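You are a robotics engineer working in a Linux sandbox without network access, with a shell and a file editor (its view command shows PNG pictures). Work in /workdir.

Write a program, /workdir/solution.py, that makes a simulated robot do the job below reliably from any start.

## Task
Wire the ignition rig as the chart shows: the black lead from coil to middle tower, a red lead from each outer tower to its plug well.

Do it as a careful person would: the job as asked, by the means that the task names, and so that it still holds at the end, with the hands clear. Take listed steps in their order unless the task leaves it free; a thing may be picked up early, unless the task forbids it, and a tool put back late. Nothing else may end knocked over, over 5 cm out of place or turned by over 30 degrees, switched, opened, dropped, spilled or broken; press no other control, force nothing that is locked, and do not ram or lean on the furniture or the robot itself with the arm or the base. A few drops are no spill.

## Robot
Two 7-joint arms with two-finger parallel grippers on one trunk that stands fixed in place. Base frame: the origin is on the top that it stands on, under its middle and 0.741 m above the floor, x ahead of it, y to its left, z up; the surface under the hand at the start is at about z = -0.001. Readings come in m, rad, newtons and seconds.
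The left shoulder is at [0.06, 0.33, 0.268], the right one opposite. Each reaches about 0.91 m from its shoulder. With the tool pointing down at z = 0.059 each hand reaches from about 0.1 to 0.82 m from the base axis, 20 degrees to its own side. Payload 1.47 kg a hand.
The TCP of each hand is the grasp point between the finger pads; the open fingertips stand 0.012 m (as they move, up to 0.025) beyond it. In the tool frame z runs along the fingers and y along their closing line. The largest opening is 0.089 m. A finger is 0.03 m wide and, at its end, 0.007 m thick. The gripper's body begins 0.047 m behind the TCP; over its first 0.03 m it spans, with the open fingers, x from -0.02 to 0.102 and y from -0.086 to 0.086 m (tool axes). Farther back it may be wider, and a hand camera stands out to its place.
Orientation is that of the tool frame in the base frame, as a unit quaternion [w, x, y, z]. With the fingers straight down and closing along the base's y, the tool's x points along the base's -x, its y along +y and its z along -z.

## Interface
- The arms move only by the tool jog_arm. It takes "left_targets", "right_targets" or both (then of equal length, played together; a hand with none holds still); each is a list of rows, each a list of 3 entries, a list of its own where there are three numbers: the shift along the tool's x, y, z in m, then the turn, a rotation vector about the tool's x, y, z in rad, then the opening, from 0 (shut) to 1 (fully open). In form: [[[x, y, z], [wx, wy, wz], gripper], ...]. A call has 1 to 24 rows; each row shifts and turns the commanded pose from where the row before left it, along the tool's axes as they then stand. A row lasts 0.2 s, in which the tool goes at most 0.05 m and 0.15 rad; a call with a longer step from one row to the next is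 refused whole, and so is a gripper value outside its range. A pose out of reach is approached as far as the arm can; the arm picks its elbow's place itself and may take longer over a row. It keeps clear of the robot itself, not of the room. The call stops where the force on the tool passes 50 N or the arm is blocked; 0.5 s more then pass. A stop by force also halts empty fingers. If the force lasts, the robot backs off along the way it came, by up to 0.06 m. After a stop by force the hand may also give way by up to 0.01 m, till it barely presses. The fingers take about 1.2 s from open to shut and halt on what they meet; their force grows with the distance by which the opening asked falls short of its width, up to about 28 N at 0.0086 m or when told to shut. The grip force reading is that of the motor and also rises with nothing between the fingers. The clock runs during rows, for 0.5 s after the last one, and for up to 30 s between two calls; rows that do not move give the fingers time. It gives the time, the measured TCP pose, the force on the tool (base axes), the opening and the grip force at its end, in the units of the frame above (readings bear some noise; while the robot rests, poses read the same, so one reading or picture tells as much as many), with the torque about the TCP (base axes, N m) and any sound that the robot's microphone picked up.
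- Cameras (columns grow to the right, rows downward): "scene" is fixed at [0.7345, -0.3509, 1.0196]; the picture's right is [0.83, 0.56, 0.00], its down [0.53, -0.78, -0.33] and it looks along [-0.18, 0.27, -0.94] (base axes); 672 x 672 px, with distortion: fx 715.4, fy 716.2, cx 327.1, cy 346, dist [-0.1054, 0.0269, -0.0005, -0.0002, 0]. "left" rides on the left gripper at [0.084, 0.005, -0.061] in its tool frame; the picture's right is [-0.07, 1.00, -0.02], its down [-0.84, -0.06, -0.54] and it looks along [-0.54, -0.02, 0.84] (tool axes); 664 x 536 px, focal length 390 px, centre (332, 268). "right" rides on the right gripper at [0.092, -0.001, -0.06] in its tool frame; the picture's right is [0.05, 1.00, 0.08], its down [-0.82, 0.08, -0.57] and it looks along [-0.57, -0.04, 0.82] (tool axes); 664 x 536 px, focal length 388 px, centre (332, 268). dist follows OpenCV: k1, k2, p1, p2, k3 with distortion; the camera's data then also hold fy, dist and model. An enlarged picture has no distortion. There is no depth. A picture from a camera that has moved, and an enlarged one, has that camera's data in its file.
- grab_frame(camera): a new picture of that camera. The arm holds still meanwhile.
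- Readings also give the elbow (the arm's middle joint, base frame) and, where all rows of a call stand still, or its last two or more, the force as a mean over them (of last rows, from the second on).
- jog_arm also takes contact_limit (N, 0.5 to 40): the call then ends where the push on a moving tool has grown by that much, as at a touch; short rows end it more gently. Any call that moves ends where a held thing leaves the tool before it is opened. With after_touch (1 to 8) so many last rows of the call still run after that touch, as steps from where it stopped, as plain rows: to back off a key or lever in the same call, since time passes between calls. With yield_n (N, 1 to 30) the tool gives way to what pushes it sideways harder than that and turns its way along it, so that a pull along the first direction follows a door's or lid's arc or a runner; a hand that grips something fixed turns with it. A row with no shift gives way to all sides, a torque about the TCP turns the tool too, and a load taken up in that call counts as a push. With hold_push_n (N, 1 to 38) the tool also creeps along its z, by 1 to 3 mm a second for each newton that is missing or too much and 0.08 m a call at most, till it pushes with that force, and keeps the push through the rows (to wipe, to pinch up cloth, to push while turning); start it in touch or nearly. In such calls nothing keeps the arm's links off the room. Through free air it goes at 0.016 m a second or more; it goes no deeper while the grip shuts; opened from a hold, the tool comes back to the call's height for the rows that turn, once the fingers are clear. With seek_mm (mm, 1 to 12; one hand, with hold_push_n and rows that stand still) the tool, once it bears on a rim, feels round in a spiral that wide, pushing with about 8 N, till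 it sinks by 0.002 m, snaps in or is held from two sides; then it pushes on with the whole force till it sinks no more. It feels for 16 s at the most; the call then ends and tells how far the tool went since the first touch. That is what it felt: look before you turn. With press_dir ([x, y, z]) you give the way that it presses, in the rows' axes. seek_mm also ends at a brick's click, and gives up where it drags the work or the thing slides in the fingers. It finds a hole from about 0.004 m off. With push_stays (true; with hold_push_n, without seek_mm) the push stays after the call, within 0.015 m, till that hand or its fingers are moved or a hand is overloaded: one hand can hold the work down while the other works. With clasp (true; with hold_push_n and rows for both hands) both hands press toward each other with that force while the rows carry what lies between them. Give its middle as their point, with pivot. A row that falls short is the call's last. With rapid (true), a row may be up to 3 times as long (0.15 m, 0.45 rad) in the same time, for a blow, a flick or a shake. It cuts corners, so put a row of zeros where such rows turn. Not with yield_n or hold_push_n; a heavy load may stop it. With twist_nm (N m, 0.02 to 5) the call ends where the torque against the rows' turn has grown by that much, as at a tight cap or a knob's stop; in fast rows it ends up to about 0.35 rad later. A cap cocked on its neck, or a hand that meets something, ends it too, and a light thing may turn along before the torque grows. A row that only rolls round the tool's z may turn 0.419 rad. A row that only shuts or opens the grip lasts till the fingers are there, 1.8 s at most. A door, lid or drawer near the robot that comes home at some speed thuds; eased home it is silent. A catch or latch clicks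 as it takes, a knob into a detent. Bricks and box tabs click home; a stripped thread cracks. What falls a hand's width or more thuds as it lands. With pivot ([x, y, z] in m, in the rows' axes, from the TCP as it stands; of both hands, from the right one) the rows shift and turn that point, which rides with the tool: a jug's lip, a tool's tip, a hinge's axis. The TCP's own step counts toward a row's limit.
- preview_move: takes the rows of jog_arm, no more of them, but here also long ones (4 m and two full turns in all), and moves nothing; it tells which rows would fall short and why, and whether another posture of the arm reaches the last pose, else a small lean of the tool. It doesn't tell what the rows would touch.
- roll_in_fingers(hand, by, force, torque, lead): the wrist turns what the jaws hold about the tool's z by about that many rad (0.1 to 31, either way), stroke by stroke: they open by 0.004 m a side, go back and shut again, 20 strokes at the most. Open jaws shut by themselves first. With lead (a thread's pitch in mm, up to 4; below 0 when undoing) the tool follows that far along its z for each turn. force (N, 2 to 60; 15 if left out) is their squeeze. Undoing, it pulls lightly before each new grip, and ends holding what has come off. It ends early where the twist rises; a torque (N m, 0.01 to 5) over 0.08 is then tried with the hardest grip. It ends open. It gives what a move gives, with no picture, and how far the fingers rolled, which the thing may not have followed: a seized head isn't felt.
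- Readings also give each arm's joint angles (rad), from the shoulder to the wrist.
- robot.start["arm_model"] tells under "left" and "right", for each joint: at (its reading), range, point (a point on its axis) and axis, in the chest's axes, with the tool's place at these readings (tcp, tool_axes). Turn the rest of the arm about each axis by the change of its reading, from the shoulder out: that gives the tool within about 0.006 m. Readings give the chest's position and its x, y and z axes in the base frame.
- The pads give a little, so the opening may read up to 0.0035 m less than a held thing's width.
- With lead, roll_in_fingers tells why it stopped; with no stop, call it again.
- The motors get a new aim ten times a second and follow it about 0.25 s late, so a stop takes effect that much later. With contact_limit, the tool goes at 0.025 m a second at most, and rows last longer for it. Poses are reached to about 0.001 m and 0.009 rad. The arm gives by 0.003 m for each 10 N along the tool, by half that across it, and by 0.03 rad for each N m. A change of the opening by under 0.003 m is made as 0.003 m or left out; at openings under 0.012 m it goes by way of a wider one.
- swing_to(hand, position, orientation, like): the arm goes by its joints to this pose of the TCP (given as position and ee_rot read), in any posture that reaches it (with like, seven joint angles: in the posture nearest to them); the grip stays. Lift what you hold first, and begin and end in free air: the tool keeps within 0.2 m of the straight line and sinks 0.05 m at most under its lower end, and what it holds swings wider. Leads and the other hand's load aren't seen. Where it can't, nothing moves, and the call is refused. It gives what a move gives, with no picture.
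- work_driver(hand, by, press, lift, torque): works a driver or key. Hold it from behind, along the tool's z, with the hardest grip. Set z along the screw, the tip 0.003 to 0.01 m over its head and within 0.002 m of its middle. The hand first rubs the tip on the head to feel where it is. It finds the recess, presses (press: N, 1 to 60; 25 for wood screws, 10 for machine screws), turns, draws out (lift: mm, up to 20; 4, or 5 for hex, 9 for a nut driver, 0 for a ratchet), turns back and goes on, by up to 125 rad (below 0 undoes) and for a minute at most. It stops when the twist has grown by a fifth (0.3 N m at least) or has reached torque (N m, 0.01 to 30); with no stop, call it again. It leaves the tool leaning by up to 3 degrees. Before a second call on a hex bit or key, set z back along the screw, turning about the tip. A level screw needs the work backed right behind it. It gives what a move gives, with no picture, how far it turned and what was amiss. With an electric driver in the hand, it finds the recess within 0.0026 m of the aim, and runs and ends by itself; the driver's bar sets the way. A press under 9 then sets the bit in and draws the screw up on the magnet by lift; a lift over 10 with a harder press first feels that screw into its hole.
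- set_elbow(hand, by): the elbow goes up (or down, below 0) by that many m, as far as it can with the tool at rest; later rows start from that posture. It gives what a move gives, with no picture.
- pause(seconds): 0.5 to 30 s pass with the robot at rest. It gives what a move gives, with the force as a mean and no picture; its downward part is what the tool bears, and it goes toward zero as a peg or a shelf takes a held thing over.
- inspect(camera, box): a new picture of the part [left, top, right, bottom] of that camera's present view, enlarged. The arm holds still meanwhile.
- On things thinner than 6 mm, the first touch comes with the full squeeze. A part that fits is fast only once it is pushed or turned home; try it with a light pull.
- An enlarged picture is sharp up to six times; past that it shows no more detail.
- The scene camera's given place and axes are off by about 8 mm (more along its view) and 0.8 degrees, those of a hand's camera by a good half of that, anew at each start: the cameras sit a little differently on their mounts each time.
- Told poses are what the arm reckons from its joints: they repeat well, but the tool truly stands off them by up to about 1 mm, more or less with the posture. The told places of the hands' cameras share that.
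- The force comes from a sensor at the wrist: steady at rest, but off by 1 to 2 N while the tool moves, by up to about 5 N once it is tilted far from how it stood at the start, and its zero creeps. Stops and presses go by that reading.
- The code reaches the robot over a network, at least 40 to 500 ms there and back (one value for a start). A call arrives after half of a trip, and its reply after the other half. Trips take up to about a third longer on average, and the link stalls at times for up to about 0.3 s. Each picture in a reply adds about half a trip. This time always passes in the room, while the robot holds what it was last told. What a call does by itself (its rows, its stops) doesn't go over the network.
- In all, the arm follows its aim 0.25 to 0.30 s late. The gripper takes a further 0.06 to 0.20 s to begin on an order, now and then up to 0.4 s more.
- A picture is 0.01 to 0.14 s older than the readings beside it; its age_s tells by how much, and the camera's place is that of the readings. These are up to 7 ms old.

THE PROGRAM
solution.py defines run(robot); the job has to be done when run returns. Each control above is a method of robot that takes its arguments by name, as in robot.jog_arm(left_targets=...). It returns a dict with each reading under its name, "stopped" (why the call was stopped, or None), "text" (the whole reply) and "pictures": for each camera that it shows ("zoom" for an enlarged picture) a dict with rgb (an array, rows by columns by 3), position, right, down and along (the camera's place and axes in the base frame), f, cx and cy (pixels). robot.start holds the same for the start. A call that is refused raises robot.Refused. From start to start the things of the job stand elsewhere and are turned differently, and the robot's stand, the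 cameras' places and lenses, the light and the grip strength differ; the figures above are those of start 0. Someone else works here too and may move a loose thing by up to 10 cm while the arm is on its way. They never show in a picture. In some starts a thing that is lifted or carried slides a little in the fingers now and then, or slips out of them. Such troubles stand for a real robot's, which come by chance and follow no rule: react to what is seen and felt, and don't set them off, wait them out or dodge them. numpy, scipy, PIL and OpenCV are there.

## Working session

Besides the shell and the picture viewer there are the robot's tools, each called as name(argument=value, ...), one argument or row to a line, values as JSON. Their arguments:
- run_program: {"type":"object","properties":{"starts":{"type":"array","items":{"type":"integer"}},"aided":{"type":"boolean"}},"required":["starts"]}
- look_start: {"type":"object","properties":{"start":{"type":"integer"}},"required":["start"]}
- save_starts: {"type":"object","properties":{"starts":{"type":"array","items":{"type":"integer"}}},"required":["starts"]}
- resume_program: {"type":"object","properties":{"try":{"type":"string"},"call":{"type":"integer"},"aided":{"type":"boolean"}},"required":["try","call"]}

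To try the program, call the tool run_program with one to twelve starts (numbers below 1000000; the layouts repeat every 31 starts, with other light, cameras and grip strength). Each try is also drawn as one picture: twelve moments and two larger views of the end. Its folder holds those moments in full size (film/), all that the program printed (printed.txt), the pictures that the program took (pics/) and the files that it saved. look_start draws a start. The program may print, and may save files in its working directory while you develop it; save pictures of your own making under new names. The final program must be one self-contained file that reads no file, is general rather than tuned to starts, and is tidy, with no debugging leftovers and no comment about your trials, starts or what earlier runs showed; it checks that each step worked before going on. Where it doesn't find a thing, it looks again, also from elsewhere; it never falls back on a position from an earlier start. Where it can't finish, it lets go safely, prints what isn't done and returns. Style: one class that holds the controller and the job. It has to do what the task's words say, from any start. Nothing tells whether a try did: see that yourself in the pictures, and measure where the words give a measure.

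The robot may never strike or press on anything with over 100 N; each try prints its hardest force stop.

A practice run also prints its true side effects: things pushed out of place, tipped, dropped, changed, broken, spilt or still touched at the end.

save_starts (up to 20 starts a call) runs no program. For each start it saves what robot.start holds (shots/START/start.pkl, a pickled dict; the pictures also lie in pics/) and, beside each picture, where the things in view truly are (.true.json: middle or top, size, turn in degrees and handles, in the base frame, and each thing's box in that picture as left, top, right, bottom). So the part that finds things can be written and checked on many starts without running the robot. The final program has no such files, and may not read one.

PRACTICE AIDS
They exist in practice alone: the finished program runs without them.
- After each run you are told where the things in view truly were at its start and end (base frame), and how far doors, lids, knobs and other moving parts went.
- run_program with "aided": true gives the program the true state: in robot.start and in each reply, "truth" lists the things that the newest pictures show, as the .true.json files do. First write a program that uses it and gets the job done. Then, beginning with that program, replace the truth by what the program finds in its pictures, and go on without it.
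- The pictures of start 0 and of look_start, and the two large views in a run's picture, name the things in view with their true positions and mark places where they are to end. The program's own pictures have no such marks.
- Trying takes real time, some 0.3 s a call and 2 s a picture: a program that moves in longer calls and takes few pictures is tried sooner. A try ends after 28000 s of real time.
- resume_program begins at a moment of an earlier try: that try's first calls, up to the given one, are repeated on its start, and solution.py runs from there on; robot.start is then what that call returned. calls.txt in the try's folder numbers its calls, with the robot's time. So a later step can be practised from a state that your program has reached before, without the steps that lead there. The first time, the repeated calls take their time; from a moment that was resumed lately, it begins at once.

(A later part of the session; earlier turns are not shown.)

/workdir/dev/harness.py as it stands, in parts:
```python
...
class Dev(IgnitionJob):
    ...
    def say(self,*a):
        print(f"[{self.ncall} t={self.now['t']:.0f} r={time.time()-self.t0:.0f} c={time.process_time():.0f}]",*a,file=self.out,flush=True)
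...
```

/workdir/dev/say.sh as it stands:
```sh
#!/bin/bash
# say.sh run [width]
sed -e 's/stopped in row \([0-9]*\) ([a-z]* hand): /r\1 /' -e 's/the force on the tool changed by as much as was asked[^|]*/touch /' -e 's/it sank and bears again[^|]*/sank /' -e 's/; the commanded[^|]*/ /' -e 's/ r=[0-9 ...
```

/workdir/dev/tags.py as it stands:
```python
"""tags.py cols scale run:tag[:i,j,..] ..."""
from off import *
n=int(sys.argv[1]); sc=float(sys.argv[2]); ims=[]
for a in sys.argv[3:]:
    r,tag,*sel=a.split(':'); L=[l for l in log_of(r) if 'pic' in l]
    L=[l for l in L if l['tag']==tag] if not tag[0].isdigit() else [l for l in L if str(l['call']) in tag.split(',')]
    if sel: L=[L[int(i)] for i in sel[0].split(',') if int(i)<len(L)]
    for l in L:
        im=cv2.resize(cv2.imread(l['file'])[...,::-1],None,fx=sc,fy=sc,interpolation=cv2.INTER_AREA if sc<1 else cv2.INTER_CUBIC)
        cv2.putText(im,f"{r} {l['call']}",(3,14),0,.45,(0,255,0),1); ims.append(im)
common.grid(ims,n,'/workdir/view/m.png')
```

```bash
cd /workdir && dev/say.sh 018_start15 220
```

```text
[7 t=13] chart ([94,558,151],0.12)
[10 t=18] chart ([92,558,150],0.12)
[10 t=18] [1 3 4 2] [0.89 0.91 0.92 0.88]
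[25 t=42] calib True right [574.6,-224.6,5.8] 6.77 [1.2,2.0,2.5,-7.4,-9.2,4.2]
[25 t=42]   rig err [0.6,0.4,-0.2]
[37 t=59] free black None 2  TRUE []
[37 t=59] PLAN middle [172,96,8] c3.9 g7/5.5/1 r0 side-94 [-54,98]
[40 t=74] preview True every row is in reach
[41 t=74] confirm (moved,[-0.1,-0.7,0.7],0.86/0.83,t90) (err,[0.3,0.3,0.3],90)
[42 t=76] shove [0.0,-4.0,0.0]
[48 t=90] gauge ([-0.6,0.0,0.7],0deg 0.83/0.83) (err,[0.6,0.1,0.5],tilt,0)
[58 t=106] press True [0.2,0.6,-18.7] -0.9 9 0.6,0.6,12.6:1,0,0 0.7,0.5,4.0:2,2,22
[58 t=106] PLUGGED middle
[73 t=130] free black middle 1  ([64,227,129],t46,0.72/0.83) TRUE [(b,[64,227,130],47),(r,[-150,252,1],86)]
[73 t=130] PLAN coil [63,236,121] c2.5 g18/9.0/2 r80 side116 
[77 t=144] confirm (moved,[0.1,0.1,0.2],0.81/0.82,t46) (err,[0.2,0.3,-0.5],47)
[84 t=158] gauge ([-0.1,0.3,-0.0],-1deg 0.53/0.83) (err,[-0.5,0.2,0.4],tilt,1)
[94 t=174] press True [0.1,0.6,-18.5] -0.5 9 -0.3,0.4,14.2:0,-2,3 -0.2,-0.1,4.1:2,-3,17
[94 t=174] PLUGGED coil
[109 t=195] free red None 8  ([-149,253,1],t85,0.85/0.72) TRUE [(r,[-150,252,1],86)]
[109 t=195] PLAN D [167,177,9] c6.4 g10/6.5/3 r-0 side-108 [-213,114]
[113 t=210] confirm (moved,[0.2,-0.5,-0.1],0.90/0.84,t90) (err,[0.0,0.5,0.3],90)
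[114 t=213] shove [0.0,-4.0,0.0]
[121 t=229] gauge ([0.3,-0.7,-1.8],1deg 0.85/0.83) (err,[0.5,-0.1,-0.3],tilt,1)
[132 t=246] press True [-0.2,-0.9,-19.4] -0.0 10 -0.0,-0.8,14.5:1,2,4 0.4,-0.3,4.4:2,4,22
[132 t=246] PLUGGED D
[147 t=268] free red D 1  ([-95,171,26],t24,0.78/0.51) TRUE [(r,[-96,171,26],25),(r,[-150,252,1],86)]
[147 t=268] PLAN 2 [-97,175,15] c1.1 g27/13.9/4 r-30 side92 
[151 t=282] confirm (moved,[-0.3,0.3,-0.4],0.86/0.83,t24) (err,[0.7,0.2,-0.4],25)
[158 t=296] gauge ([-0.6,0.2,-0.4],0deg 0.88/0.82) (err,[-0.6,0.5,0.2],tilt,0)
[166 t=308] press True [0.7,0.6,-19.2] -0.6 7 0.3,0.1,12.4:-1,-1,0 0.3,-0.3,3.7:-1,-3,20
[166 t=308] PLUGGED 2
[181 t=329] free red None 6  ([-149,252,1],t85,0.86/0.75) TRUE [(r,[-150,252,1],86)]
[181 t=329] PLAN A [-337,123,8] c7.5 g16/6.2/3 r0 side133 [168,124]
[185 t=344] confirm (moved,[-0.6,-0.0,0.7],0.90/0.84,t90) (err,[0.1,-0.3,0.3],90)
[192 t=359] gauge ([-0.4,-0.1,0.2],0deg 0.84/0.83) (err,[0.5,0.4,0.3],tilt,0)
[200 t=371] press True [-0.4,-0.3,-18.8] 0.5 7 -0.3,-0.5,14.3:2,-1,4 0.3,-0.3,4.5:3,-2,12
[200 t=371] PLUGGED A
[215 t=391] free red A 0 UNSURE TRUE [(r,[92,118,9],86),(r,[-150,252,1],86)]
[227 t=416] free red A 0 UNSURE TRUE [(r,[92,118,9],86),(r,[-150,252,1],86)]
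[239 t=440] free red A 0 UNSURE TRUE [(r,[92,118,9],86),(r,[-150,252,1],86)]
[251 t=466] free red A 0 UNSURE TRUE [(r,[92,118,9],86),(r,[-150,252,1],86)]
[263 t=492] free red A 0 UNSURE TRUE [(r,[92,118,9],86),(r,[-150,252,1],86)]
[275 t=516] free red A 0 UNSURE TRUE [(r,[92,118,9],86),(r,[-150,252,1],86)]
[287 t=542] free red A 0 UNSURE TRUE [(r,[92,118,9],86),(r,[-150,252,1],86)]
[299 t=567] free red A 0 UNSURE TRUE [(r,[92,118,9],86),(r,[-150,252,1],86)]
[311 t=591] free red A 0 UNSURE TRUE [(r,[92,118,9],86),(r,[-150,252,1],86)]
[323 t=614] free red A 0 UNSURE TRUE [(r,[92,118,9],86),(r,[-150,252,1],86)]
[335 t=639] free red A 0 UNSURE TRUE [(r,[92,118,9],86),(r,[-150,252,1],86)]
[347 t=660] free red A 0 UNSURE TRUE [(r,[92,118,9],86),(r,[-150,252,1],86)]
[359 t=684] free red A 0 UNSURE TRUE [(r,[92,118,9],86),(r,[-150,252,1],86)]
[371 t=708] free red A 0 UNSURE TRUE [(r,[92,118,9],86),(r,[-150,252,1],86)]
```

```bash
cd /workdir && dev/say.sh 018_start27 220
```

```text
[7 t=11] chart ([47,552,142],0.02)
[10 t=15] chart ([46,552,141],0.02)
[10 t=15] [1 3 4 2] [0.84 0.91 0.91 0.89]
[25 t=35] calib True right [543.3,-253.4,1.4] 6.2 [0.4,2.8,-3.0,-2.8,-2.1,0.8]
[25 t=35]   rig err [0.3,-0.4,0.4]
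[37 t=48] free black None 2  TRUE []
[37 t=48] PLAN middle [172,96,8] c3.1 g6/5.2/0 r0 side-103 [-20,134]
[40 t=61] preview True every row is in reach
[41 t=61] confirm (moved,[0.4,0.2,0.8],0.85/0.84,t90) (err,[0.4,0.2,0.9],90)
[42 t=63] shove [0.0,-4.0,0.0]
[43 t=66] r12 touch  F [ 0.   0.2 -0.3] at [152,94,33]
[45 t=68] shove [0.0,-8.0,0.0]
[46 t=71] r10 touch  F [-0.5 -0.4  0.3] at [152,90,34]
[48 t=73] shove [0.0,-12.0,0.0]
[52 t=80] r6 the held thing left the tool  F [ 0.4 -0.3  0.3] at [146,121,83]
[52 t=80] CARRY FAILED 0.0 dq 1.11
[67 t=99] free black None 2  TRUE []
[67 t=99] PLAN middle [171,106,8] c2.8 g8/5.5/-1 r-2 side-99 [-6,143]
[71 t=111] confirm (moved,[0.7,-0.1,0.2],0.74/0.84,t90) (err,[-0.4,0.2,0.9],90)
[72 t=113] shove [-0.1,-12.0,0.0]
[73 t=114] r5 touch  F [-0.4 -0.2  0.7] at [150,104,41]
[75 t=117] shove [-0.2,-16.0,0.0]
[76 t=118] r3 touch  F [-0.3 -0.4  0.7] at [149,105,41]
[78 t=120] shove [-0.2,-16.0,0.0]
[79 t=121] r3 touch  F [-0.2 -0.4  0.5] at [149,105,41]
[81 t=124] PICK FAILED 0.0208
[97 t=143] free black None 2  TRUE []
[97 t=143] PLAN middle [171,105,8] c3.4 g6/5.3/2 r0 side-114 [-13,139]
[101 t=157] confirm (moved,[0.4,0.4,0.7],0.75/0.84,t90) (err,[-0.2,0.4,0.9],90)
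[102 t=159] shove [-0.2,-12.0,0.0]
[103 t=161] r5 touch  F [-0.1  0.   0.3] at [151,106,42]
[105 t=163] shove [-0.2,-16.0,0.0]
[106 t=164] r3 touch  F [-0.6  0.   0.6] at [151,107,42]
[108 t=167] shove [-0.2,-16.0,0.0]
[109 t=168] r3 touch  F [-1.  -0.7  2.3] at [150,107,42]
[111 t=170] PICK FAILED 0.0208
[127 t=189] free black None 2  TRUE []
[127 t=189] PLAN middle [171,105,8] c3.1 g11/5.7/5 r0 side-105 [1,148]
[131 t=202] confirm (moved,[0.5,-0.0,0.5],0.68/0.84,t90) (err,[-0.2,0.7,0.9],90)
[132 t=203] shove [-0.2,-12.0,0.0]
[133 t=205] r5 touch  F [-0.2  0.1  0.3] at [145,106,42]
[135 t=207] shove [-0.3,-16.0,0.0]
[136 t=208] r3 touch  F [-0.2 -0.1  0.4] at [145,107,42]
[138 t=211] shove [-0.3,-16.0,0.0]
[139 t=212] r3 touch  F [0.  0.  0.1] at [146,106,42]
[141 t=214] PICK FAILED 0.0208
[157 t=230] free black None 2  TRUE []
[157 t=230] PLAN middle [171,105,8] c2.8 g7/5.8/3 r-0 side-107 [-23,131]
[161 t=242] confirm (moved,[0.5,0.3,0.4],0.68/0.84,t90) (err,[-0.3,0.9,0.9],90)
[162 t=244] shove [-0.2,-12.0,0.0]
[163 t=246] r5 touch  F [ 0.  -0.2  0.5] at [149,106,42]
[165 t=248] shove [-0.3,-16.0,0.0]
[166 t=249] r3 touch  F [-0.2 -0.1  0.9] at [149,107,42]
[168 t=252] shove [-0.3,-16.0,0.0]
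[169 t=253] r3 touch  F [-0.6 -0.3  1. ] at [149,106,42]
[171 t=255] PICK FAILED 0.0208
[187 t=273] free black None 2  TRUE []
[187 t=273] PLAN middle [172,104,8] c3.3 g9/4.9/3 r-0 side-97 [-27,128]
[191 t=285] confirm (moved,[0.1,0.2,0.7],0.64/0.84,t90) (err,[-0.3,0.2,0.9],90)
[192 t=287] shove [-0.3,-12.0,0.0]
[193 t=288] r6 touch  F [ 0.4 -0.1  0.2] at [148,105,42]
[195 t=291] shove [-0.4,-16.0,0.0]
[196 t=292] r3 touch  F [-0.4 -0.3  0.5] at [148,105,41]
[198 t=294] shove [-0.4,-16.0,0.0]
[199 t=296] r3 touch  F [-0.5 -0.3  0.7] at [148,105,41]
[201 t=298] PICK FAILED 0.0208
[217 t=314] free black None 2  TRUE []
[217 t=314] PLAN middle [171,104,8] c2.7 g8/5.7/3 r0 side-104 [1,148]
[221 t=326] confirm (moved,[0.2,0.3,0.4],0.67/0.84,t90) (err,[-0.3,0.2,0.9],90)
[222 t=328] shove [-0.3,-12.0,0.0]
[223 t=330] r4 touch  F [ 0.2 -0.1  0.6] at [148,106,42]
[225 t=332] shove [-0.4,-16.0,0.0]
[226 t=333] r3 touch  F [0.  0.  0.9] at [150,107,42]
[228 t=335] shove [-0.4,-16.0,0.0]
[229 t=336] r3 touch  F [-0.8 -0.7  2.6] at [149,105,42]
[231 t=339] PICK FAILED 0.0208
```

```bash
cd /workdir/dev && cat off.py; python tags.py 3 0.75 018_start27:confirm:0,1 018_start27:picked:0,1 018_start27:scene:0,1; sed -n 40,54p ../runs/018_start27/calls.txt | cut -c1-700; grep -n "r12\|row 12" ../runs/018_start27/say.txt | head -2
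```

```text
"""offline access to the program's methods on logged runs"""
import sys, glob, pickle, os, types, numpy as np, cv2
sys.path.insert(0,'/workdir/dev')
import common
src=''.join(open(f).read() for f in sorted(glob.glob('/workdir/src/*.py')))
S=types.ModuleType('S'); exec(compile(src,'/workdir/view/all.py','exec'),S.__dict__); open('/workdir/view/all.py','w').write(src)
globals().update({k:v for k,v in S.__dict__.items() if not k.startswith('__')})
np.set_printoptions(precision=3,suppress=True,linewidth=170)
class FakeRobot:
    class Refused(Exception): pass
    def __init__(s,start): s.start=start
def job_for(run,entry=None):
    n=int(run.rstrip('/').split('start')[-1])
    p=f'/workdir/runs/{run}/start.pkl'
    st=pickle.load(open(p,'rb')) if os.path.exists(p) else common.load(n%31)
    j=S.IgnitionJob(FakeRobot(st))
    if entry is not None:
        vars(j).update(pickle.loads(entry['state']))
        j.now[j.hand+'_joint angles']=entry['q']; j.now[j.hand+'_position']=entry['pose'][0]
        j.now[j.hand+'_ee_rot']=np.roll(S.Rotation.from_matrix(entry['pose'][1]).as_quat(),1); j.now[j.hand+'_grip_width']=entry['width']
    return j
def log_of(run):
    L=pickle.load(open(f'/workdir/runs/{run}/log.pkl','rb'))
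    files=sorted((f for f in glob.glob(f'/workdir/runs/{run}/pics/*.png') if not os.path.basename(f).startswith('000_')),key=lambda f:int(os.path.basename(f).split('_')[0]))
    P=[l for l in L if 'pic' in l]
    for l in P:
        if 'file' in l: l['file']=f'/workdir/runs/{run}/'+l['file']
    if P and 'file' not in P[0]:
        files=files[len(files)-len(P):]
        for l,f in zip(P,files): l['file']=f
    return L
def view_of(j,l,correct=True):
    v=j.as_view({**l['pic'],'rgb':cv2.imread(l['file'])[...,::-1].copy()})
    return j.corrected(v,j.mount_error.get(j.hand,np.zeros(6))) if correct and l['cam']!='scene' else v
40 60.9 s preview_move
41 61.0 s inspect
42 62.6 s jog_arm
43 65.7 s jog_arm
44 67.0 s jog_arm
45 68.2 s jog_arm
46 70.8 s jog_arm
47 72.1 s jog_arm
48 73.3 s jog_arm
49 76.3 s jog_arm
50 77.6 s jog_arm
51 77.6 s grab_frame
52 79.6 s jog_arm
53 80.8 s jog_arm
54 83.0 s jog_arm
11:[43 t=66 r=102 c=16] jog_arm STOP stopped in row 12 (right hand): the force on the tool changed by as much as was asked; the commanded pose now  | heard None F [ 0.   0.2 -0.3] at [152, 94, 33]
```

View /workdir/view/m.png

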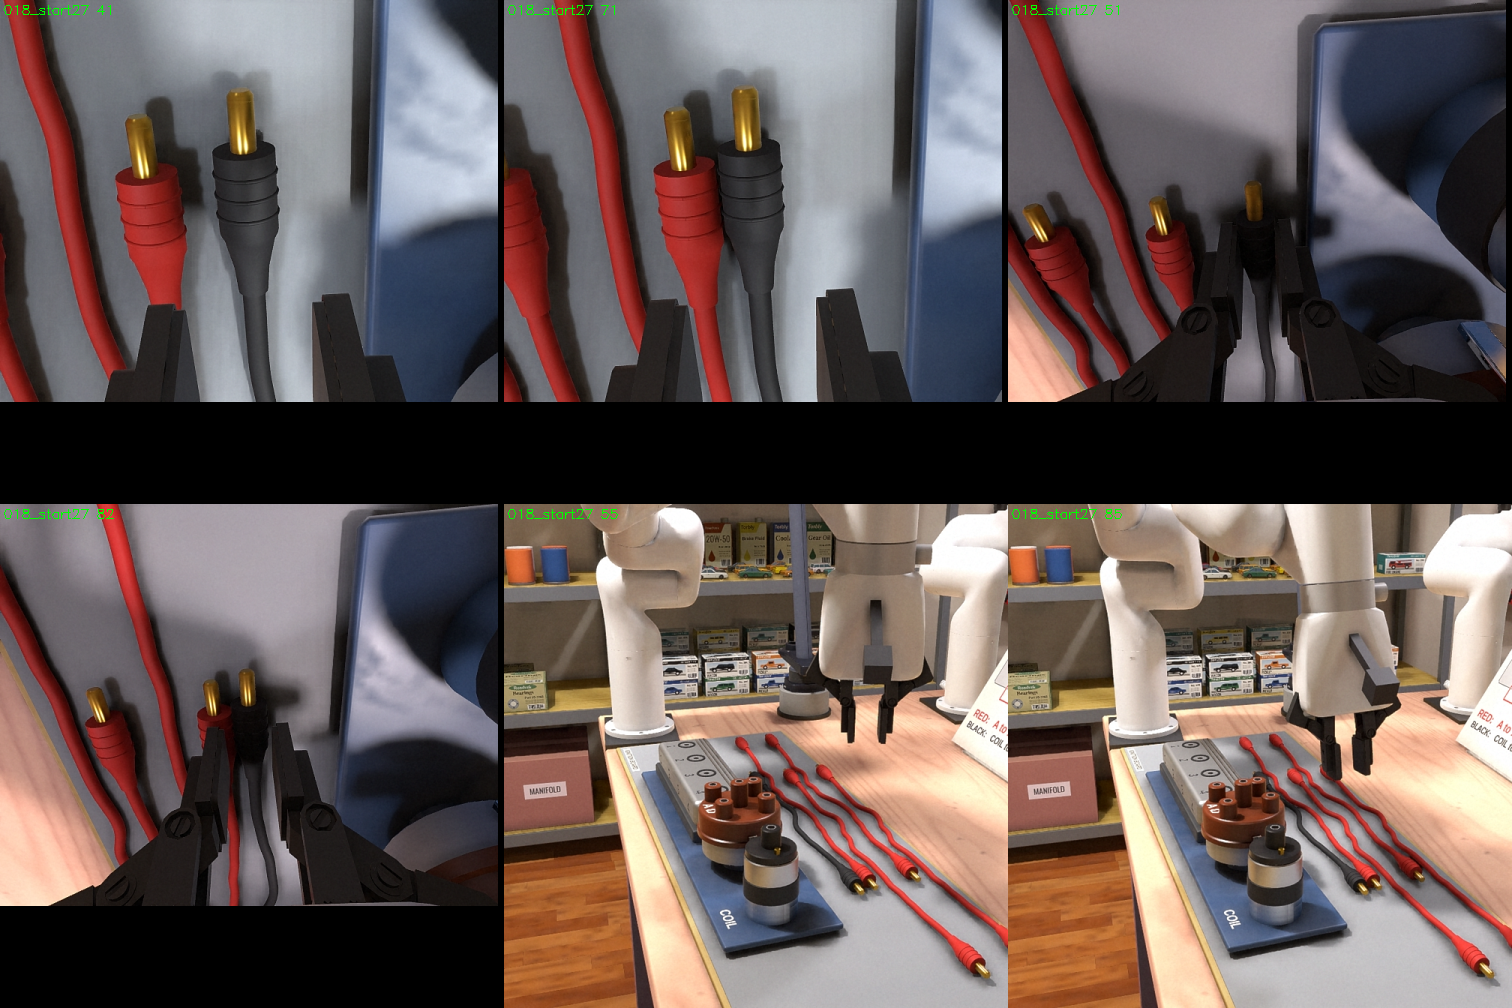

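```bash
cd /workdir && for r in 11 13 14 7 16 18 22 23 25 28; do echo "== $r"; dev/say.sh 018_start$r 150 | grep -E "shove|touch|FAILED|odd|left the tool|REFUSED|MOVED|CAME|UNSURE|DIFFERS|blocked|force|LOOK" | head -24; done
```

```text
== 11
[42 t=77] shove [0.0,-4.0,0.0]
[43 t=80] r12 touch  F [-0.2  0.1 -0.2] at [151,93,31]
[113 t=213] shove [0.0,-2.0,0.0]
[257 t=493] r10 the held thing left the tool | heard thud F [ 1.6 -0.5 -0.6] at [-268,158,130]
[257 t=493] CARRY FAILED 0.0 dq 1.53
== 13
[42 t=66] shove [0.0,-4.0,0.0]
[114 t=188] shove [-0.0,-2.0,0.0]
[222 t=380] r12 touch  F [-0.2 -0.1  0.4] at [57,123,31]
== 14
[42 t=64] shove [0.0,-4.0,0.0]
[220 t=346] free red A 1 UNSURE ([294,111,26],t27,0.62/0.00) TRUE [(r,[295,109,25],28)]
[220 t=346] LOOK ROUND red [300,110,15]
[349 t=590] r4 the held thing left the tool  F [ 0.5  0.1 -0.3] at [-161,151,82]
[349 t=590] CARRY FAILED 0.0 dq 1.64
== 7
[42 t=70] shove [0.0,-4.0,0.0]
[43 t=74] r12 touch  F [ 0.6 -0.5  0.2] at [152,93,32]
[45 t=76] shove [0.0,-8.0,0.0]
[160 t=263] free red D 1 UNSURE ([302,135,27],t18,0.61/0.21) TRUE [(r,[301,133,27],21)]
[160 t=263] LOOK ROUND red [302,139,16]
[173 t=291] free red D 1 UNSURE ([301,136,28],t20,0.62/0.19) TRUE [(r,[301,133,27],21)]
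[185 t=316] free red D 1 UNSURE ([301,136,28],t19,0.55/0.20) TRUE [(r,[301,133,27],21)]
[185 t=316] LOOK ROUND red [300,140,17]
[199 t=355] free red D 1 UNSURE ([301,135,28],t18,0.58/0.26) TRUE [(r,[302,134,27],21)]
[210 t=398] r17 the held thing left the tool  F [ 0.2 -0.9  0. ] at [-64,66,139]
[210 t=398] CARRY FAILED 0.0 dq 0.20
[230 t=433] shove [-13.0,-5.2,0.0]
[231 t=434] r5 touch  F [-0.5 -1.   2. ] at [-155,150,51]
[233 t=437] shove [-14.9,-5.9,0.0]
[234 t=438] r3 touch  F [ 1.1 -1.2  3.6] at [-154,149,50]
[236 t=441] shove [-14.9,-5.9,0.0]
[237 t=442] r3 touch  F [ 1.7 -2.4  3.5] at [-155,148,48]
[239 t=446] PICK FAILED 0.0328
[260 t=481] shove [-13.1,-4.8,0.0]
[261 t=482] r6 touch  F [-0.6 -0.9  2.3] at [-155,151,51]
[263 t=485] shove [-15.0,-5.5,0.0]
[264 t=486] r3 touch  F [ 1.5 -2.1  4. ] at [-153,148,50]
[266 t=490] shove [-15.0,-5.5,0.0]
[267 t=491] r3 touch  F [-0.7 -1.1  1.9] at [-154,147,50]
== 16
[42 t=73] shove [0.0,-4.0,0.0]
[134 t=226] shove [-0.1,-6.0,0.0]
[135 t=229] r13 touch  F [0.2 1.  0.9] at [-142,148,37]
[137 t=232] shove [-0.1,-6.0,0.0]
[138 t=235] r10 touch  F [0.2 0.5 0.1] at [-142,147,35]
[140 t=238] shove [-0.1,-6.0,0.0]
[260 t=456] shove [-3.0,2.7,0.0]
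[263 t=462] shove [-7.4,6.7,0.0]
== 18
[42 t=64] shove [0.0,-4.0,0.0]
[223 t=360] shove [4.4,-6.7,0.0]
== 22
[42 t=65] shove [-0.0,-6.0,0.0]
[216 t=332] free red A 1 UNSURE ([266,164,25],t32,0.56/0.08) TRUE [(r,[265,166,24],33)]
[216 t=332] LOOK ROUND red [272,165,15]
[216 t=332] REFUSED swing_to it found no way there; nothing moved
[216 t=332] REFUSED swing_to it found no way there; nothing moved
[217 t=344] SWING DIFFERS [-0.1   0.52  2.87  2.52  2.53 -1.61 -1.44] [ 1.29  -0.873  0.716  2.45   2.663 -1.424 -2.44 ]
== 23
[42 t=77] shove [-0.0,-4.0,0.0]
[43 t=80] r12 touch  F [-0.3  0.2  0.5] at [151,94,34]
[45 t=83] shove [-0.0,-8.0,0.0]
[147 t=253] LOOK ROUND red [109,-24,102]
[195 t=338] LOOK ROUND red [109,-24,102]
[215 t=385] shove [-0.0,-4.0,0.0]
[246 t=430] free red A 1 UNSURE ([335,99,21],t44,0.65/0.04) TRUE [(r,[336,97,22],43)]
[246 t=430] LOOK ROUND red [343,98,13]
[261 t=478] swing_to STOP stopped (left hand): the force on the tool passed its limit at 54 N (the readings are from after the stop); th  F [-1.9 -0.1
[261 t=478] SWING DIFFERS [ 0.15  0.27  1.19  2.43 -0.6   1.43 -1.04] [ 0.269 -0.049  0.639  2.454 -0.44   1.414 -0.237]
[262 t=485] SWING DIFFERS [ 1.28 -0.01  0.04  2.53 -0.43  1.24 -1.27] [ 0.483 -0.003  0.84   2.532 -0.429  1.243 -1.272]
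[280 t=504] RIG MOVED [-13.7,9.7,0.0]
[280 t=504] LOOK ROUND black [85,0,112]
[295 t=527] LOOK ROUND black [195,0,106]
[308 t=550] LOOK ROUND red [109,-24,102]
[321 t=572] LOOK ROUND red [-130,0,64]
[333 t=590] LOOK ROUND red [61,-24,102]
[345 t=610] CAME OUT {D,A,coil,middle,2}
[345 t=610] free black None 1 UNSURE ([264,393,94],t137,0.50/0.00) TRUE []
[345 t=610] LOOK ROUND black [256,396,103]
[355 t=645] REFUSED swing_to it found no way there; nothing moved
[355 t=645] REFUSED swing_to it found no way there; nothing moved
[356 t=647] REFUSED swing_to it found no way there; nothing moved
[357 t=649] REFUSED swing_to it found no way there; nothing moved
== 25
[42 t=69] shove [0.0,-4.0,0.0]
[152 t=250] shove [-13.9,1.7,0.0]
[188 t=307] shove [-0.0,-4.0,0.0]
[225 t=368] shove [-3.5,4.8,0.0]
[226 t=369] r5 touch  F [-1.   0.   1.4] at [135,126,43]
[228 t=372] shove [-3.5,4.8,0.0]
[229 t=372] r2 touch  F [-1.2  0.2  1.6] at [135,126,43]
[231 t=375] shove [-1.2,1.6,0.0]
[232 t=376] r2 touch  F [-1.3 -0.1  1.9] at [135,127,43]
[234 t=378] PICK FAILED 0.0212
[255 t=411] shove [-3.5,4.8,0.0]
[256 t=413] r5 touch  F [-0.6  0.3  1.7] at [131,127,43]
[258 t=415] shove [-3.5,4.8,0.0]
[259 t=416] r3 touch  F [-0.4  0.2  1.3] at [131,128,43]
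[261 t=419] shove [-2.4,3.2,0.0]
[262 t=420] r3 touch  F [-1.   0.4  1.6] at [130,128,43]
[264 t=422] PICK FAILED 0.0208
[285 t=453] shove [-3.5,4.9,0.0]
[286 t=454] r5 touch  F [-0.9  0.1  1.4] at [130,128,43]
[288 t=457] shove [-3.5,4.9,0.0]
[289 t=458] r2 touch  F [-0.6  0.2  1.2] at [130,128,43]
[291 t=460] shove [-3.5,4.9,0.0]
[292 t=462] r3 touch  F [-0.6  0.2  1. ] at [130,128,43]
[294 t=464] PICK FAILED 0.0208
== 28
[42 t=71] shove [0.0,-4.0,0.0]
[220 t=401] shove [-3.3,5.0,0.0]
```

```bash
cd /workdir && dev/say.sh 018_start7 170 | sed -n '22,200p' | grep -v -E "shove|touch" | head -70; dev/say.sh 018_start25 170 | sed -n '28,44p'
```

```text
[107 t=175] press True [0.2,-0.3,-19.3] 0.1 12 -0.9,0.1,15.4:-0,-1,4 -1.7,-0.9,2.7:-0,2,25
[107 t=175] PLUGGED coil
[122 t=195] free red None 8  TRUE []
[122 t=195] PLAN D [-334,123,7] c4.9 g41/6.3/-5 r0 side-133 [174,133]
[126 t=213] confirm (moved,[-1.0,1.5,0.7],0.89/0.84,t90) (err,[1.1,-1.1,0.1],90)
[134 t=229] gauge ([-0.6,-0.7,-0.5],0deg 0.85/0.84) (err,[-0.8,-0.9,-0.5],tilt,1)
[143 t=241] press True [0.1,0.3,-18.8] 0.1 8 -0.3,-1.3,13.1:-2,-2,2 -0.3,-1.3,4.5:2,2,20
[143 t=241] PLUGGED D
[160 t=263] free red D 1 UNSURE ([302,135,27],t18,0.61/0.21) TRUE [(r,[301,133,27],21)]
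[160 t=263] LOOK ROUND red [302,139,16]
[173 t=291] free red D 1 UNSURE ([301,136,28],t20,0.62/0.19) TRUE [(r,[301,133,27],21)]
[185 t=316] free red D 1 UNSURE ([301,136,28],t19,0.55/0.20) TRUE [(r,[301,133,27],21)]
[185 t=316] LOOK ROUND red [300,140,17]
[199 t=355] free red D 1 UNSURE ([301,135,28],t18,0.58/0.26) TRUE [(r,[302,134,27],21)]
[199 t=355] PLAN 2 [300,139,17] c5.0 g32/13.9/4 r40 side127 
[204 t=384] confirm (moved,[-0.3,-1.5,-0.6],0.89/0.42,t20) (err,[-0.9,0.0,0.0],21)
[210 t=398] r17 the held thing left the tool  F [ 0.2 -0.9  0. ] at [-64,66,139]
[210 t=398] CARRY FAILED 0.0 dq 0.20
[225 t=415] free red D 1  ([-165,133,20],t37,0.70/0.44) TRUE [(r,[-167,134,22],42)]
[225 t=415] PLAN 2 [-172,136,10] c0.9 g28/14.0/4 r-50 side103 
[229 t=431] confirm (moved,[-0.6,0.4,2.3],0.88/0.65,t39) (err,[0.6,-1.3,-0.0],42)
[239 t=446] PICK FAILED 0.0328
[255 t=464] free red D 1  ([-165,133,22],t41,0.72/0.37) TRUE [(r,[-167,134,22],42)]
[255 t=464] PLAN 2 [-172,137,13] c0.9 g27/14.0/4 r-49 side99 
[259 t=479] confirm (moved,[-1.0,0.3,1.0],0.87/0.68,t40) (err,[0.4,-0.8,0.4],42)
[269 t=493] PICK FAILED 0.0328
[285 t=511] free red D 1  ([-165,134,23],t40,0.72/0.33) TRUE [(r,[-167,134,22],41)]
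[285 t=511] PLAN 2 [-172,138,14] c0.9 g28/14.0/4 r-54 side107 
[289 t=526] confirm (moved,[-1.3,0.1,0.7],0.87/0.71,t39) (err,[0.4,-0.8,1.2],41)
[299 t=540] PICK FAILED 0.0325
[315 t=557] free red D 1  ([-165,134,23],t41,0.78/0.45) TRUE [(r,[-167,134,22],42)]
[315 t=557] PLAN 2 [-172,137,14] c0.9 g28/14.0/4 r-33 side114 
[319 t=570] confirm (moved,[-1.1,-1.0,-1.2],0.89/0.84,t40) (err,[0.6,-1.9,-0.2],42)
[329 t=586] gauge ([1.6,-0.7,1.7],2deg 0.86/0.84) (err,[-1.4,-0.4,-0.5],tilt,2)
[336 t=595] press True [-0.0,0.6,-18.7] 0.1 6 -0.3,-0.0,12.6:-0,-1,3 -0.2,-0.2,5.2:0,-2,19
[336 t=595] PLUGGED 2
[351 t=615] free red None 6  TRUE []
[351 t=615] PLAN A [-334,177,8] c7.0 g17/7.0/-3 r0 side132 [170,176]
[355 t=629] confirm (moved,[-1.3,1.3,0.2],0.88/0.84,t90) (err,[0.1,-1.0,0.1],90)
[362 t=643] gauge ([0.3,-0.7,0.2],0deg 0.85/0.84) (err,[0.5,-0.5,0.1],tilt,0)
[369 t=652] press True [0.5,-0.7,-19.2] 1.5 6 -0.1,-0.6,12.8:0,-1,1 0.1,-0.8,5.1:2,-2,11
[369 t=652] PLUGGED A
[384 t=670] LOOK ROUND black [195,0,106]
[399 t=696] free red A 1 UNSURE ([268,181,24],t29,0.51/0.19) TRUE [(r,[270,179,25],32)]
[399 t=696] LOOK ROUND red [274,182,13]
[413 t=729] free red A 1  ([270,180,27],t32,0.64/0.48) TRUE [(r,[270,179,25],32)]
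[413 t=729] PLAN 1 [275,184,17] c4.6 g58/14.0/4 r82 side110 
[418 t=751] confirm (moved,[0.0,-2.2,-1.9],0.84/0.79,t31) (err,[-0.5,-0.5,-0.6],32)
[425 t=766] gauge ([-0.7,-0.1,-0.4],0deg 0.88/0.75) (err,[-1.7,-0.3,0.0],tilt,1)
[433 t=777] press True [0.6,0.1,-18.8] -0.6 7 0.5,0.5,12.1:-1,-0,1 0.7,0.6,2.9:-4,-3,19
[433 t=777] PLUGGED 1
[448 t=796] free red None 4  TRUE []
[448 t=796] PLAN B [-164,205,8] c3.7 g10/5.8/3 r-1 side146 [183,197]
[452 t=809] confirm (moved,[-0.9,0.6,0.5],0.88/0.84,t90) (err,[-0.2,-0.7,0.1],90)
[459 t=825] gauge ([0.1,-0.8,-0.4],1deg 0.83/0.83) (err,[0.1,0.1,-0.3],tilt,1)
[468 t=837] press True [0.2,0.2,-19.0] -0.1 8 -0.6,-0.5,13.1:-1,-1,2 -0.4,-0.6,4.4:2,-3,22
[468 t=837] PLUGGED B
[484 t=856] free red B 1  ([196,162,25],t33,0.77/0.57) TRUE [(r,[195,161,24],33)]
[484 t=856] PLAN 3 [189,164,15] c4.8 g27/14.0/4 r-18 side112 
[488 t=870] confirm (moved,[-1.2,-0.9,0.9],0.73/0.84,t31) (err,[-0.1,-0.3,1.2],33)
[495 t=884] gauge ([-0.7,-0.4,0.7],3deg 0.85/0.84) (err,[-0.8,-0.3,0.2],tilt,3)
[502 t=893] press True [0.1,0.3,-18.2] 0.4 6 -0.3,-0.1,12.8:-1,-0,1 -0.1,-0.2,4.8:1,-2,12
[502 t=893] PLUGGED 3
[517 t=909] free red None 2  TRUE []
[517 t=909] PLAN C [338,148,9] c4.3 g53/7.6/-6 r0 side80 [-144,154]
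[521 t=923] confirm (moved,[-1.5,-1.6,-0.7],0.89/0.82,t90) (err,[-1.2,-0.0,1.1],90)
[524 t=930] odd width 0.0155
[529 t=939] gauge ([0.9,-0.4,1.4],3deg 0.65/0.83) (err,[1.1,-0.6,-0.3],tilt,1)
[540 t=954] press True [-0.1,-0.3,-18.4] -0.0 10 0.6,0.0,14.9:1,-1,4 1.4,0.1,2.0:-0,-3,24
[540 t=954] PLUGGED C
[147 t=233] free red D 1  ([234,162,22],t39,0.77/0.58) TRUE [(r,[233,162,22],40)]
[147 t=233] PLAN 2 [228,167,13] c2.9 g28/14.0/4 r-61 side82 
[151 t=248] confirm (moved,[0.6,-0.4,-0.1],0.72/0.83,t39) (err,[-0.4,-0.1,0.4],40)
[152 t=250] shove [-13.9,1.7,0.0]
[158 t=262] gauge ([0.2,-0.1,0.3],1deg 0.88/0.84) (err,[0.4,0.3,-0.4],tilt,1)
[168 t=275] press True [0.2,-0.2,-19.5] -1.0 9 -0.2,-0.1,12.2:-0,-0,0 0.1,-0.1,3.4:1,4,21
[168 t=275] PLUGGED 2
[183 t=291] free red None 6  TRUE []
[183 t=291] PLAN A [-166,150,8] c7.3 g38/6.4/-5 r1 side135 [184,148]
[187 t=305] confirm (moved,[0.8,0.4,0.3],0.90/0.84,t90) (err,[0.3,-0.3,0.5],90)
[188 t=307] shove [-0.0,-4.0,0.0]
[195 t=320] gauge ([0.1,-0.6,0.5],0deg 0.86/0.84) (err,[0.7,0.0,-0.4],tilt,2)
[204 t=332] press True [-0.2,0.1,-19.1] -0.9 8 0.4,-0.3,12.3:1,-1,1 0.6,-1.2,3.6:-0,2,24
[204 t=332] PLUGGED A
[220 t=352] free red A 1  ([146,136,11],t74,0.58/0.46) TRUE [(r,[146,136,11],75)]
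[220 t=352] PLAN 1 [155,143,7] c2.8 g25/12.9/4 r-3 side68 
[224 t=366] confirm (moved,[0.1,-0.1,0.5],0.72/0.84,t74) (err,[0.2,-0.1,0.0],75)
```

```bash
cd /workdir/dev && python tags.py 3 0.75 018_start7:229,240 018_start25:224,235 018_start15:scene:4 018_start25:scene:4
```

```text
(no output)
```

View /workdir/view/m.png

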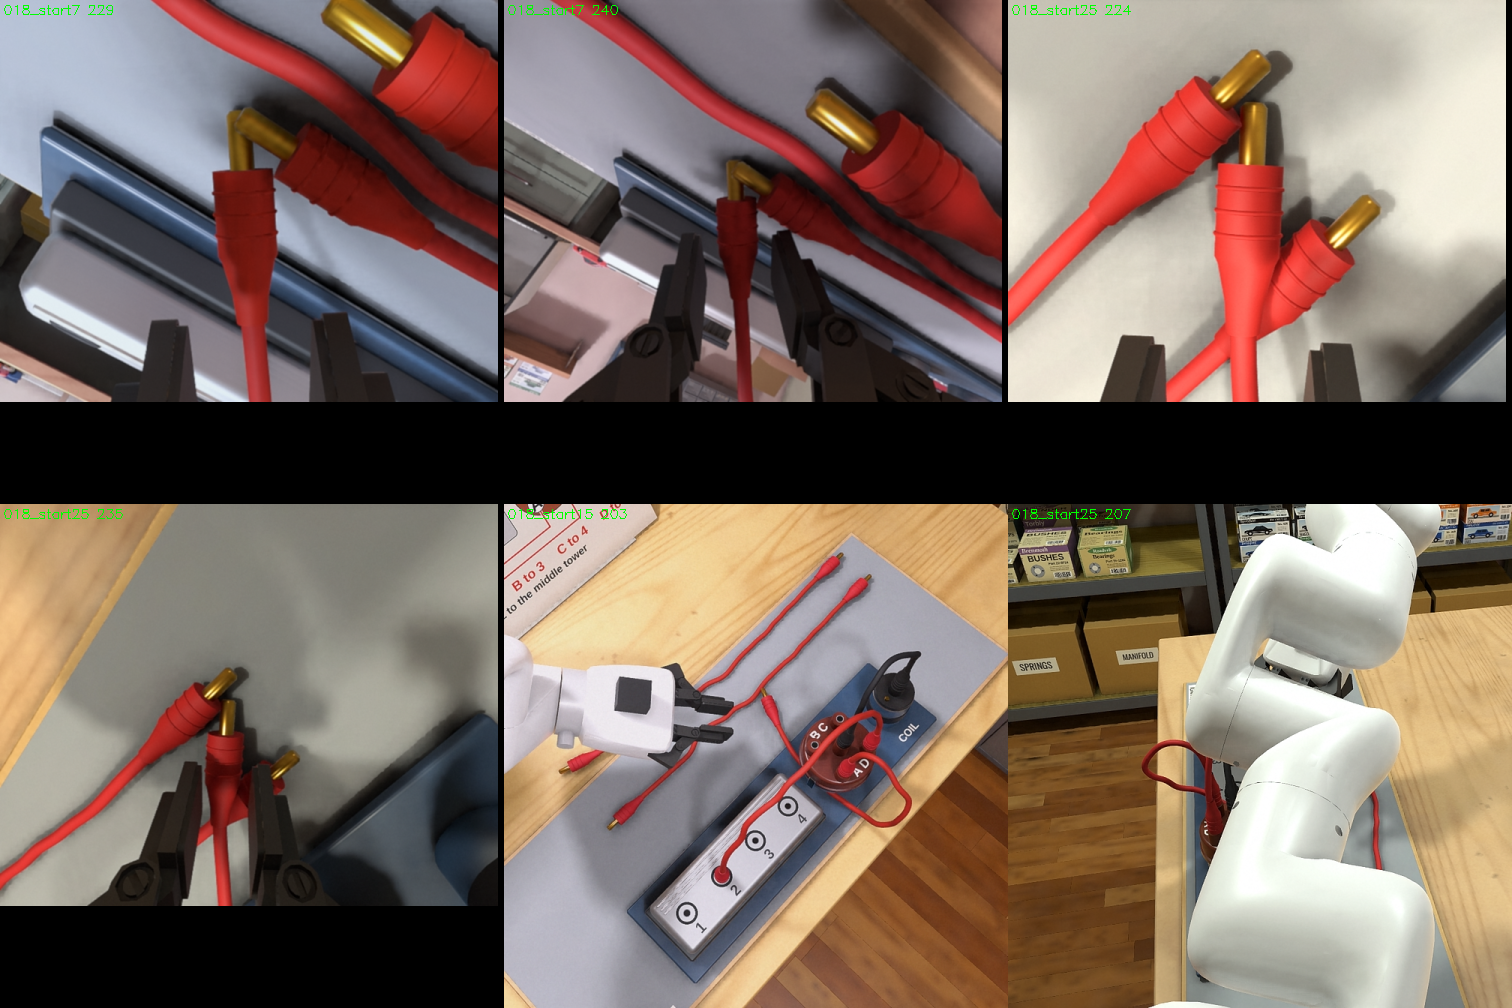

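```bash
cd /workdir && cat > /tmp/ends.py <<'E'
import glob,re,sys
for T in sys.argv[1]:
  print('==',T)
  for f in sorted(sum([glob.glob(f'/workdir/runs/{r}_start*/say.txt') for r in sys.argv[2:]],[])):
    L=open(f).read().splitlines(); r=f.split('/')[-2]
    w=next((re.search(r'\[(\d \d \d \d)\]',l).group(1) for l in L if re.search(r'\[(\d \d \d \d)\]',l)),'')
    hand=next((l.split()[6][0] for l in L if ' calib ' in l),'')
    for i,l in enumerate(L):
        if l.endswith('PLUGGED '+T):
            plan=[x for x in L[:i] if 'PLAN '+T in x][-1].split('] ',1)[1]
            fr=next((x for x in L[i:] if ' free ' in x),'')
            print(r,hand,w.replace(' ',''),plan[7:].replace(', ',','),'->',fr.split('TRUE')[-1].replace(', ',',').replace("'",'')[:60]); break
E
python /tmp/ends.py AD 014 016 018
```

```text
== A
014_start0 r  [-337,177,8] c7.7 g38/6.0/-6 r-2 side135 [167,177] ->  [(r,[165,185,9],86),(r,[-153,237,1],86)]
014_start1 r  [-337,124,8] c7.4 g37/6.4/-6 r0 side135 [167,128] ->  [(r,[209,135,28],4)]
014_start12 r  [-336,176,8] c7.1 g37/6.1/-6 r-3 side135 [168,176] ->  [(r,[207,184,28],14)]
014_start2 l  [-166,150,8] c7.5 g35/5.9/-6 r1 side135 [178,149] ->  [(r,[118,137,14],86)]
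014_start3 l  [-167,204,8] c7.9 g39/6.2/-6 r0 side135 [193,176] ->  [(r,[190,143,19],58)]
014_start9 l  [-166,203,8] c7.5 g38/6.0/-4 r0 side135 [179,188] ->  [(r,[138,244,18],24)]
016_start10 l 1342 [-166,150,8] c7.8 g36/5.7/-4 r-3 side135 [188,156] ->  [(r,[166,148,9],83)]
016_start11 r 1342 [-337,123,8] c7.8 g40/6.0/-6 r-1 side135 [171,128] ->  []
016_start13 r 1342 [-337,123,8] c7.9 g37/6.8/-3 r0 side135 [168,125] ->  [(r,[251,116,27],15)]
016_start14 r 1342 [-336,177,8] c7.4 g39/7.0/-6 r-1 side138 [167,177] ->  [(r,[250,190,25],28)]
016_start17 l 1342 [-165,204,8] c7.3 g41/6.8/-4 r-1 side137 [172,190] ->  [(r,[182,183,26],10)]
016_start19 l 1342 [-167,150,9] c6.8 g40/7.0/-4 r1 side137 [175,150] ->  [(r,[214,167,10],75)]
016_start20 l 1342 [-168,160,9] c7.3 g39/7.0/-3 r0 side137 [184,163] ->  [(r,[336,100,22],41)]
016_start21 l 1342 [-337,178,8] c7.7 g46/6.8/-4 r0 side138 [167,180] ->  [(r,[228,199,27],25)]
016_start5 r 1342 [-167,204,8] c7.5 g39/6.2/-5 r-2 side136 [169,174] ->  [(r,[165,158,27],10)]
016_start6 l 1342 [-167,149,8] c7.4 g38/6.1/-5 r0 side135 [176,151] ->  [(r,[110,169,13],68)]
016_start7 r 1342 [-336,123,8] c7.4 g38/5.7/-4 r-6 side134 [169,126] ->  [(r,[321,114,25],32)]
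016_start8 r 1342 [-311,134,9] c7.2 g36/6.1/-4 r-4 side135 [165,132] ->  [(r,[296,139,25],33)]
018_start11 r 1342 [-167,155,8] c7.8 g41/7.0/-4 r0 side138 [191,151] ->  [(r,[169,147,28],12)]
018_start13 r 1342 [-166,161,9] c7.3 g37/6.3/-5 r-1 side135 [165,151] ->  [(r,[62,139,9],84)]
018_start14 r 1342 [-336,123,8] c7.5 g20/7.2/1 r0 side133 [168,124] ->  [(r,[295,109,25],28)]
018_start15 r 1342 [-337,123,8] c7.5 g16/6.2/3 r0 side133 [168,124] ->  [(r,[92,118,9],86),(r,[-150,252,1],86)]
018_start16 r 1342 [-336,178,8] c7.5 g36/6.4/-6 r1 side135 [168,179] ->  [(r,[140,161,15],64)]
018_start18 r 1342 [-168,153,8] c7.8 g33/6.6/-4 r0 side135 [177,149] ->  [(r,[150,182,11],75)]
018_start22 l 1342 [-167,204,8] c7.9 g40/5.8/-6 r1 side136 [178,187] ->  [(r,[265,166,24],33)]
018_start23 l 1342 [-167,151,8] c7.4 g37/5.8/-6 r-1 side135 [182,158] ->  [(r,[336,97,22],43)]
018_start25 l 1342 [-166,150,8] c7.3 g38/6.4/-5 r1 side135 [184,148] ->  [(r,[146,136,11],75)]
018_start28 r 1342 [-337,177,8] c7.5 g36/6.5/-5 r0 side136 [166,177] ->  [(r,[213,175,9],74)]
018_start7 r 1342 [-334,177,8] c7.0 g17/7.0/-3 r0 side132 [170,176] ->  [(r,[270,179,25],32)]
== D
014_start0 r  [-337,122,8] c5.1 g37/6.7/-6 r0 side-126 [172,134] ->  [(r,[297,117,28],9),(r,[-152,238,1],86)]
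014_start1 r  [167,177,9] c5.5 g60/6.9/-2 r1 side-75 [-141,161] ->  [(r,[-97,155,27],17)]
014_start12 r  [-336,123,8] c5.3 g36/5.0/-5 r6 side-135 [171,134] ->  [(r,[282,98,27],23)]
014_start2 l  [-167,204,8] c4.4 g60/6.0/-1 r-0 side-109 [183,151] ->  [(r,[128,219,27],15)]
014_start3 l  [-338,176,8] c4.1 g60/6.2/-6 r-1 side-118 [136,171] ->  [(r,[175,180,28],9)]
014_start9 l  [-189,147,8] c4.1 g60/6.3/-3 r0 side-127 [127,151] ->  [(r,[253,146,27],16)]
016_start10 l 1342 [-166,204,8] c3.8 g12/6.9/3 r0 side-76 [173,162] ->  [(r,[-2,240,15],35)]
016_start11 r 1342 [167,177,8] c5.9 g60/6.2/-5 r0 side-102 [-173,152] ->  [(r,[-91,154,28],16)]
016_start13 r 1342 [167,178,8] c6.0 g60/6.5/-3 r-0 side-101 [-175,155] ->  [(r,[-98,156,27],19)]
016_start14 r 1342 [-336,123,8] c5.2 g35/7.0/-5 r0 side-127 [171,134] ->  [(r,[253,109,26],22)]
016_start17 l 1342 [-334,177,8] c3.3 g57/7.0/-3 r0 side-101 [168,177] ->  [(r,[275,147,24],30)]
016_start19 l 1342 [-167,204,9] c3.2 g60/7.1/-3 r0 side-123 [187,179] ->  [(r,[229,170,24],33)]
016_start20 l 1342 [-167,223,8] c3.6 g60/6.6/-5 r0 side-124 [172,204] ->  [(r,[249,190,26],23)]
016_start21 l 1342 [-167,204,8] c4.2 g11/6.1/2 r0 side-104 [199,167] ->  [(r,[204,200,27],22)]
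016_start5 r 1342 [-338,177,8] c4.9 g47/6.5/-5 r0 side-130 [167,177] ->  [(r,[191,169,27],9)]
016_start6 l 1342 [-338,176,8] c4.0 g60/6.3/-4 r0 side-116 [167,180] ->  [(r,[299,172,25],29)]
016_start7 r 1342 [167,177,8] c6.6 g58/6.5/-3 r0 side-88 [-167,155] ->  [(r,[-43,209,27],17)]
016_start8 r 1342 [-337,178,8] c3.9 g14/6.7/4 r3 side-112 [167,177] ->  [(r,[192,167,28],6)]
018_start11 r 1342 [166,177,9] c5.3 g60/7.1/-6 r0 side-97 [-187,144] ->  [(r,[-106,156,27],22)]
018_start13 r 1342 [167,177,8] c6.4 g59/6.9/-6 r0 side-111 [-170,157] ->  [(r,[-75,159,27],13)]
018_start14 r 1342 [-337,177,8] c5.4 g16/7.0/3 r-0 side-131 [167,177] ->  [(r,[210,167,28],4)]
018_start15 r 1342 [167,177,9] c6.4 g10/6.5/3 r-0 side-108 [-213,114] ->  [(r,[-96,171,26],25),(r,[-150,252,1],86)]
018_start16 r 1342 [-166,153,8] c5.5 g13/6.9/-6 r0 side-120 [194,179] ->  [(r,[208,179,28],18)]
018_start18 r 1342 [-338,177,8] c5.6 g34/5.7/-6 r2 side-135 [97,172] ->  [(r,[194,193,28],13)]
018_start22 l 1342 [-337,177,8] c3.6 g57/7.0/-4 r0 side-126 [166,188] ->  [(r,[288,175,24],32)]
018_start23 l 1342 [-167,205,8] c3.7 g59/6.8/-5 r-0 side-120 [198,190] ->  [(r,[212,196,27],19)]
018_start25 l 1342 [-167,204,8] c3.8 g60/6.4/-2 r0 side-124 [168,174] ->  [(r,[233,162,22],40)]
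018_start28 r 1342 [-337,123,8] c5.7 g35/6.4/-6 r0 side-136 [171,134] ->  [(r,[314,134,25],20)]
018_start7 r 1342 [-334,123,7] c4.9 g41/6.3/-5 r0 side-133 [174,133] ->  [(r,[301,133,27],21)]
```

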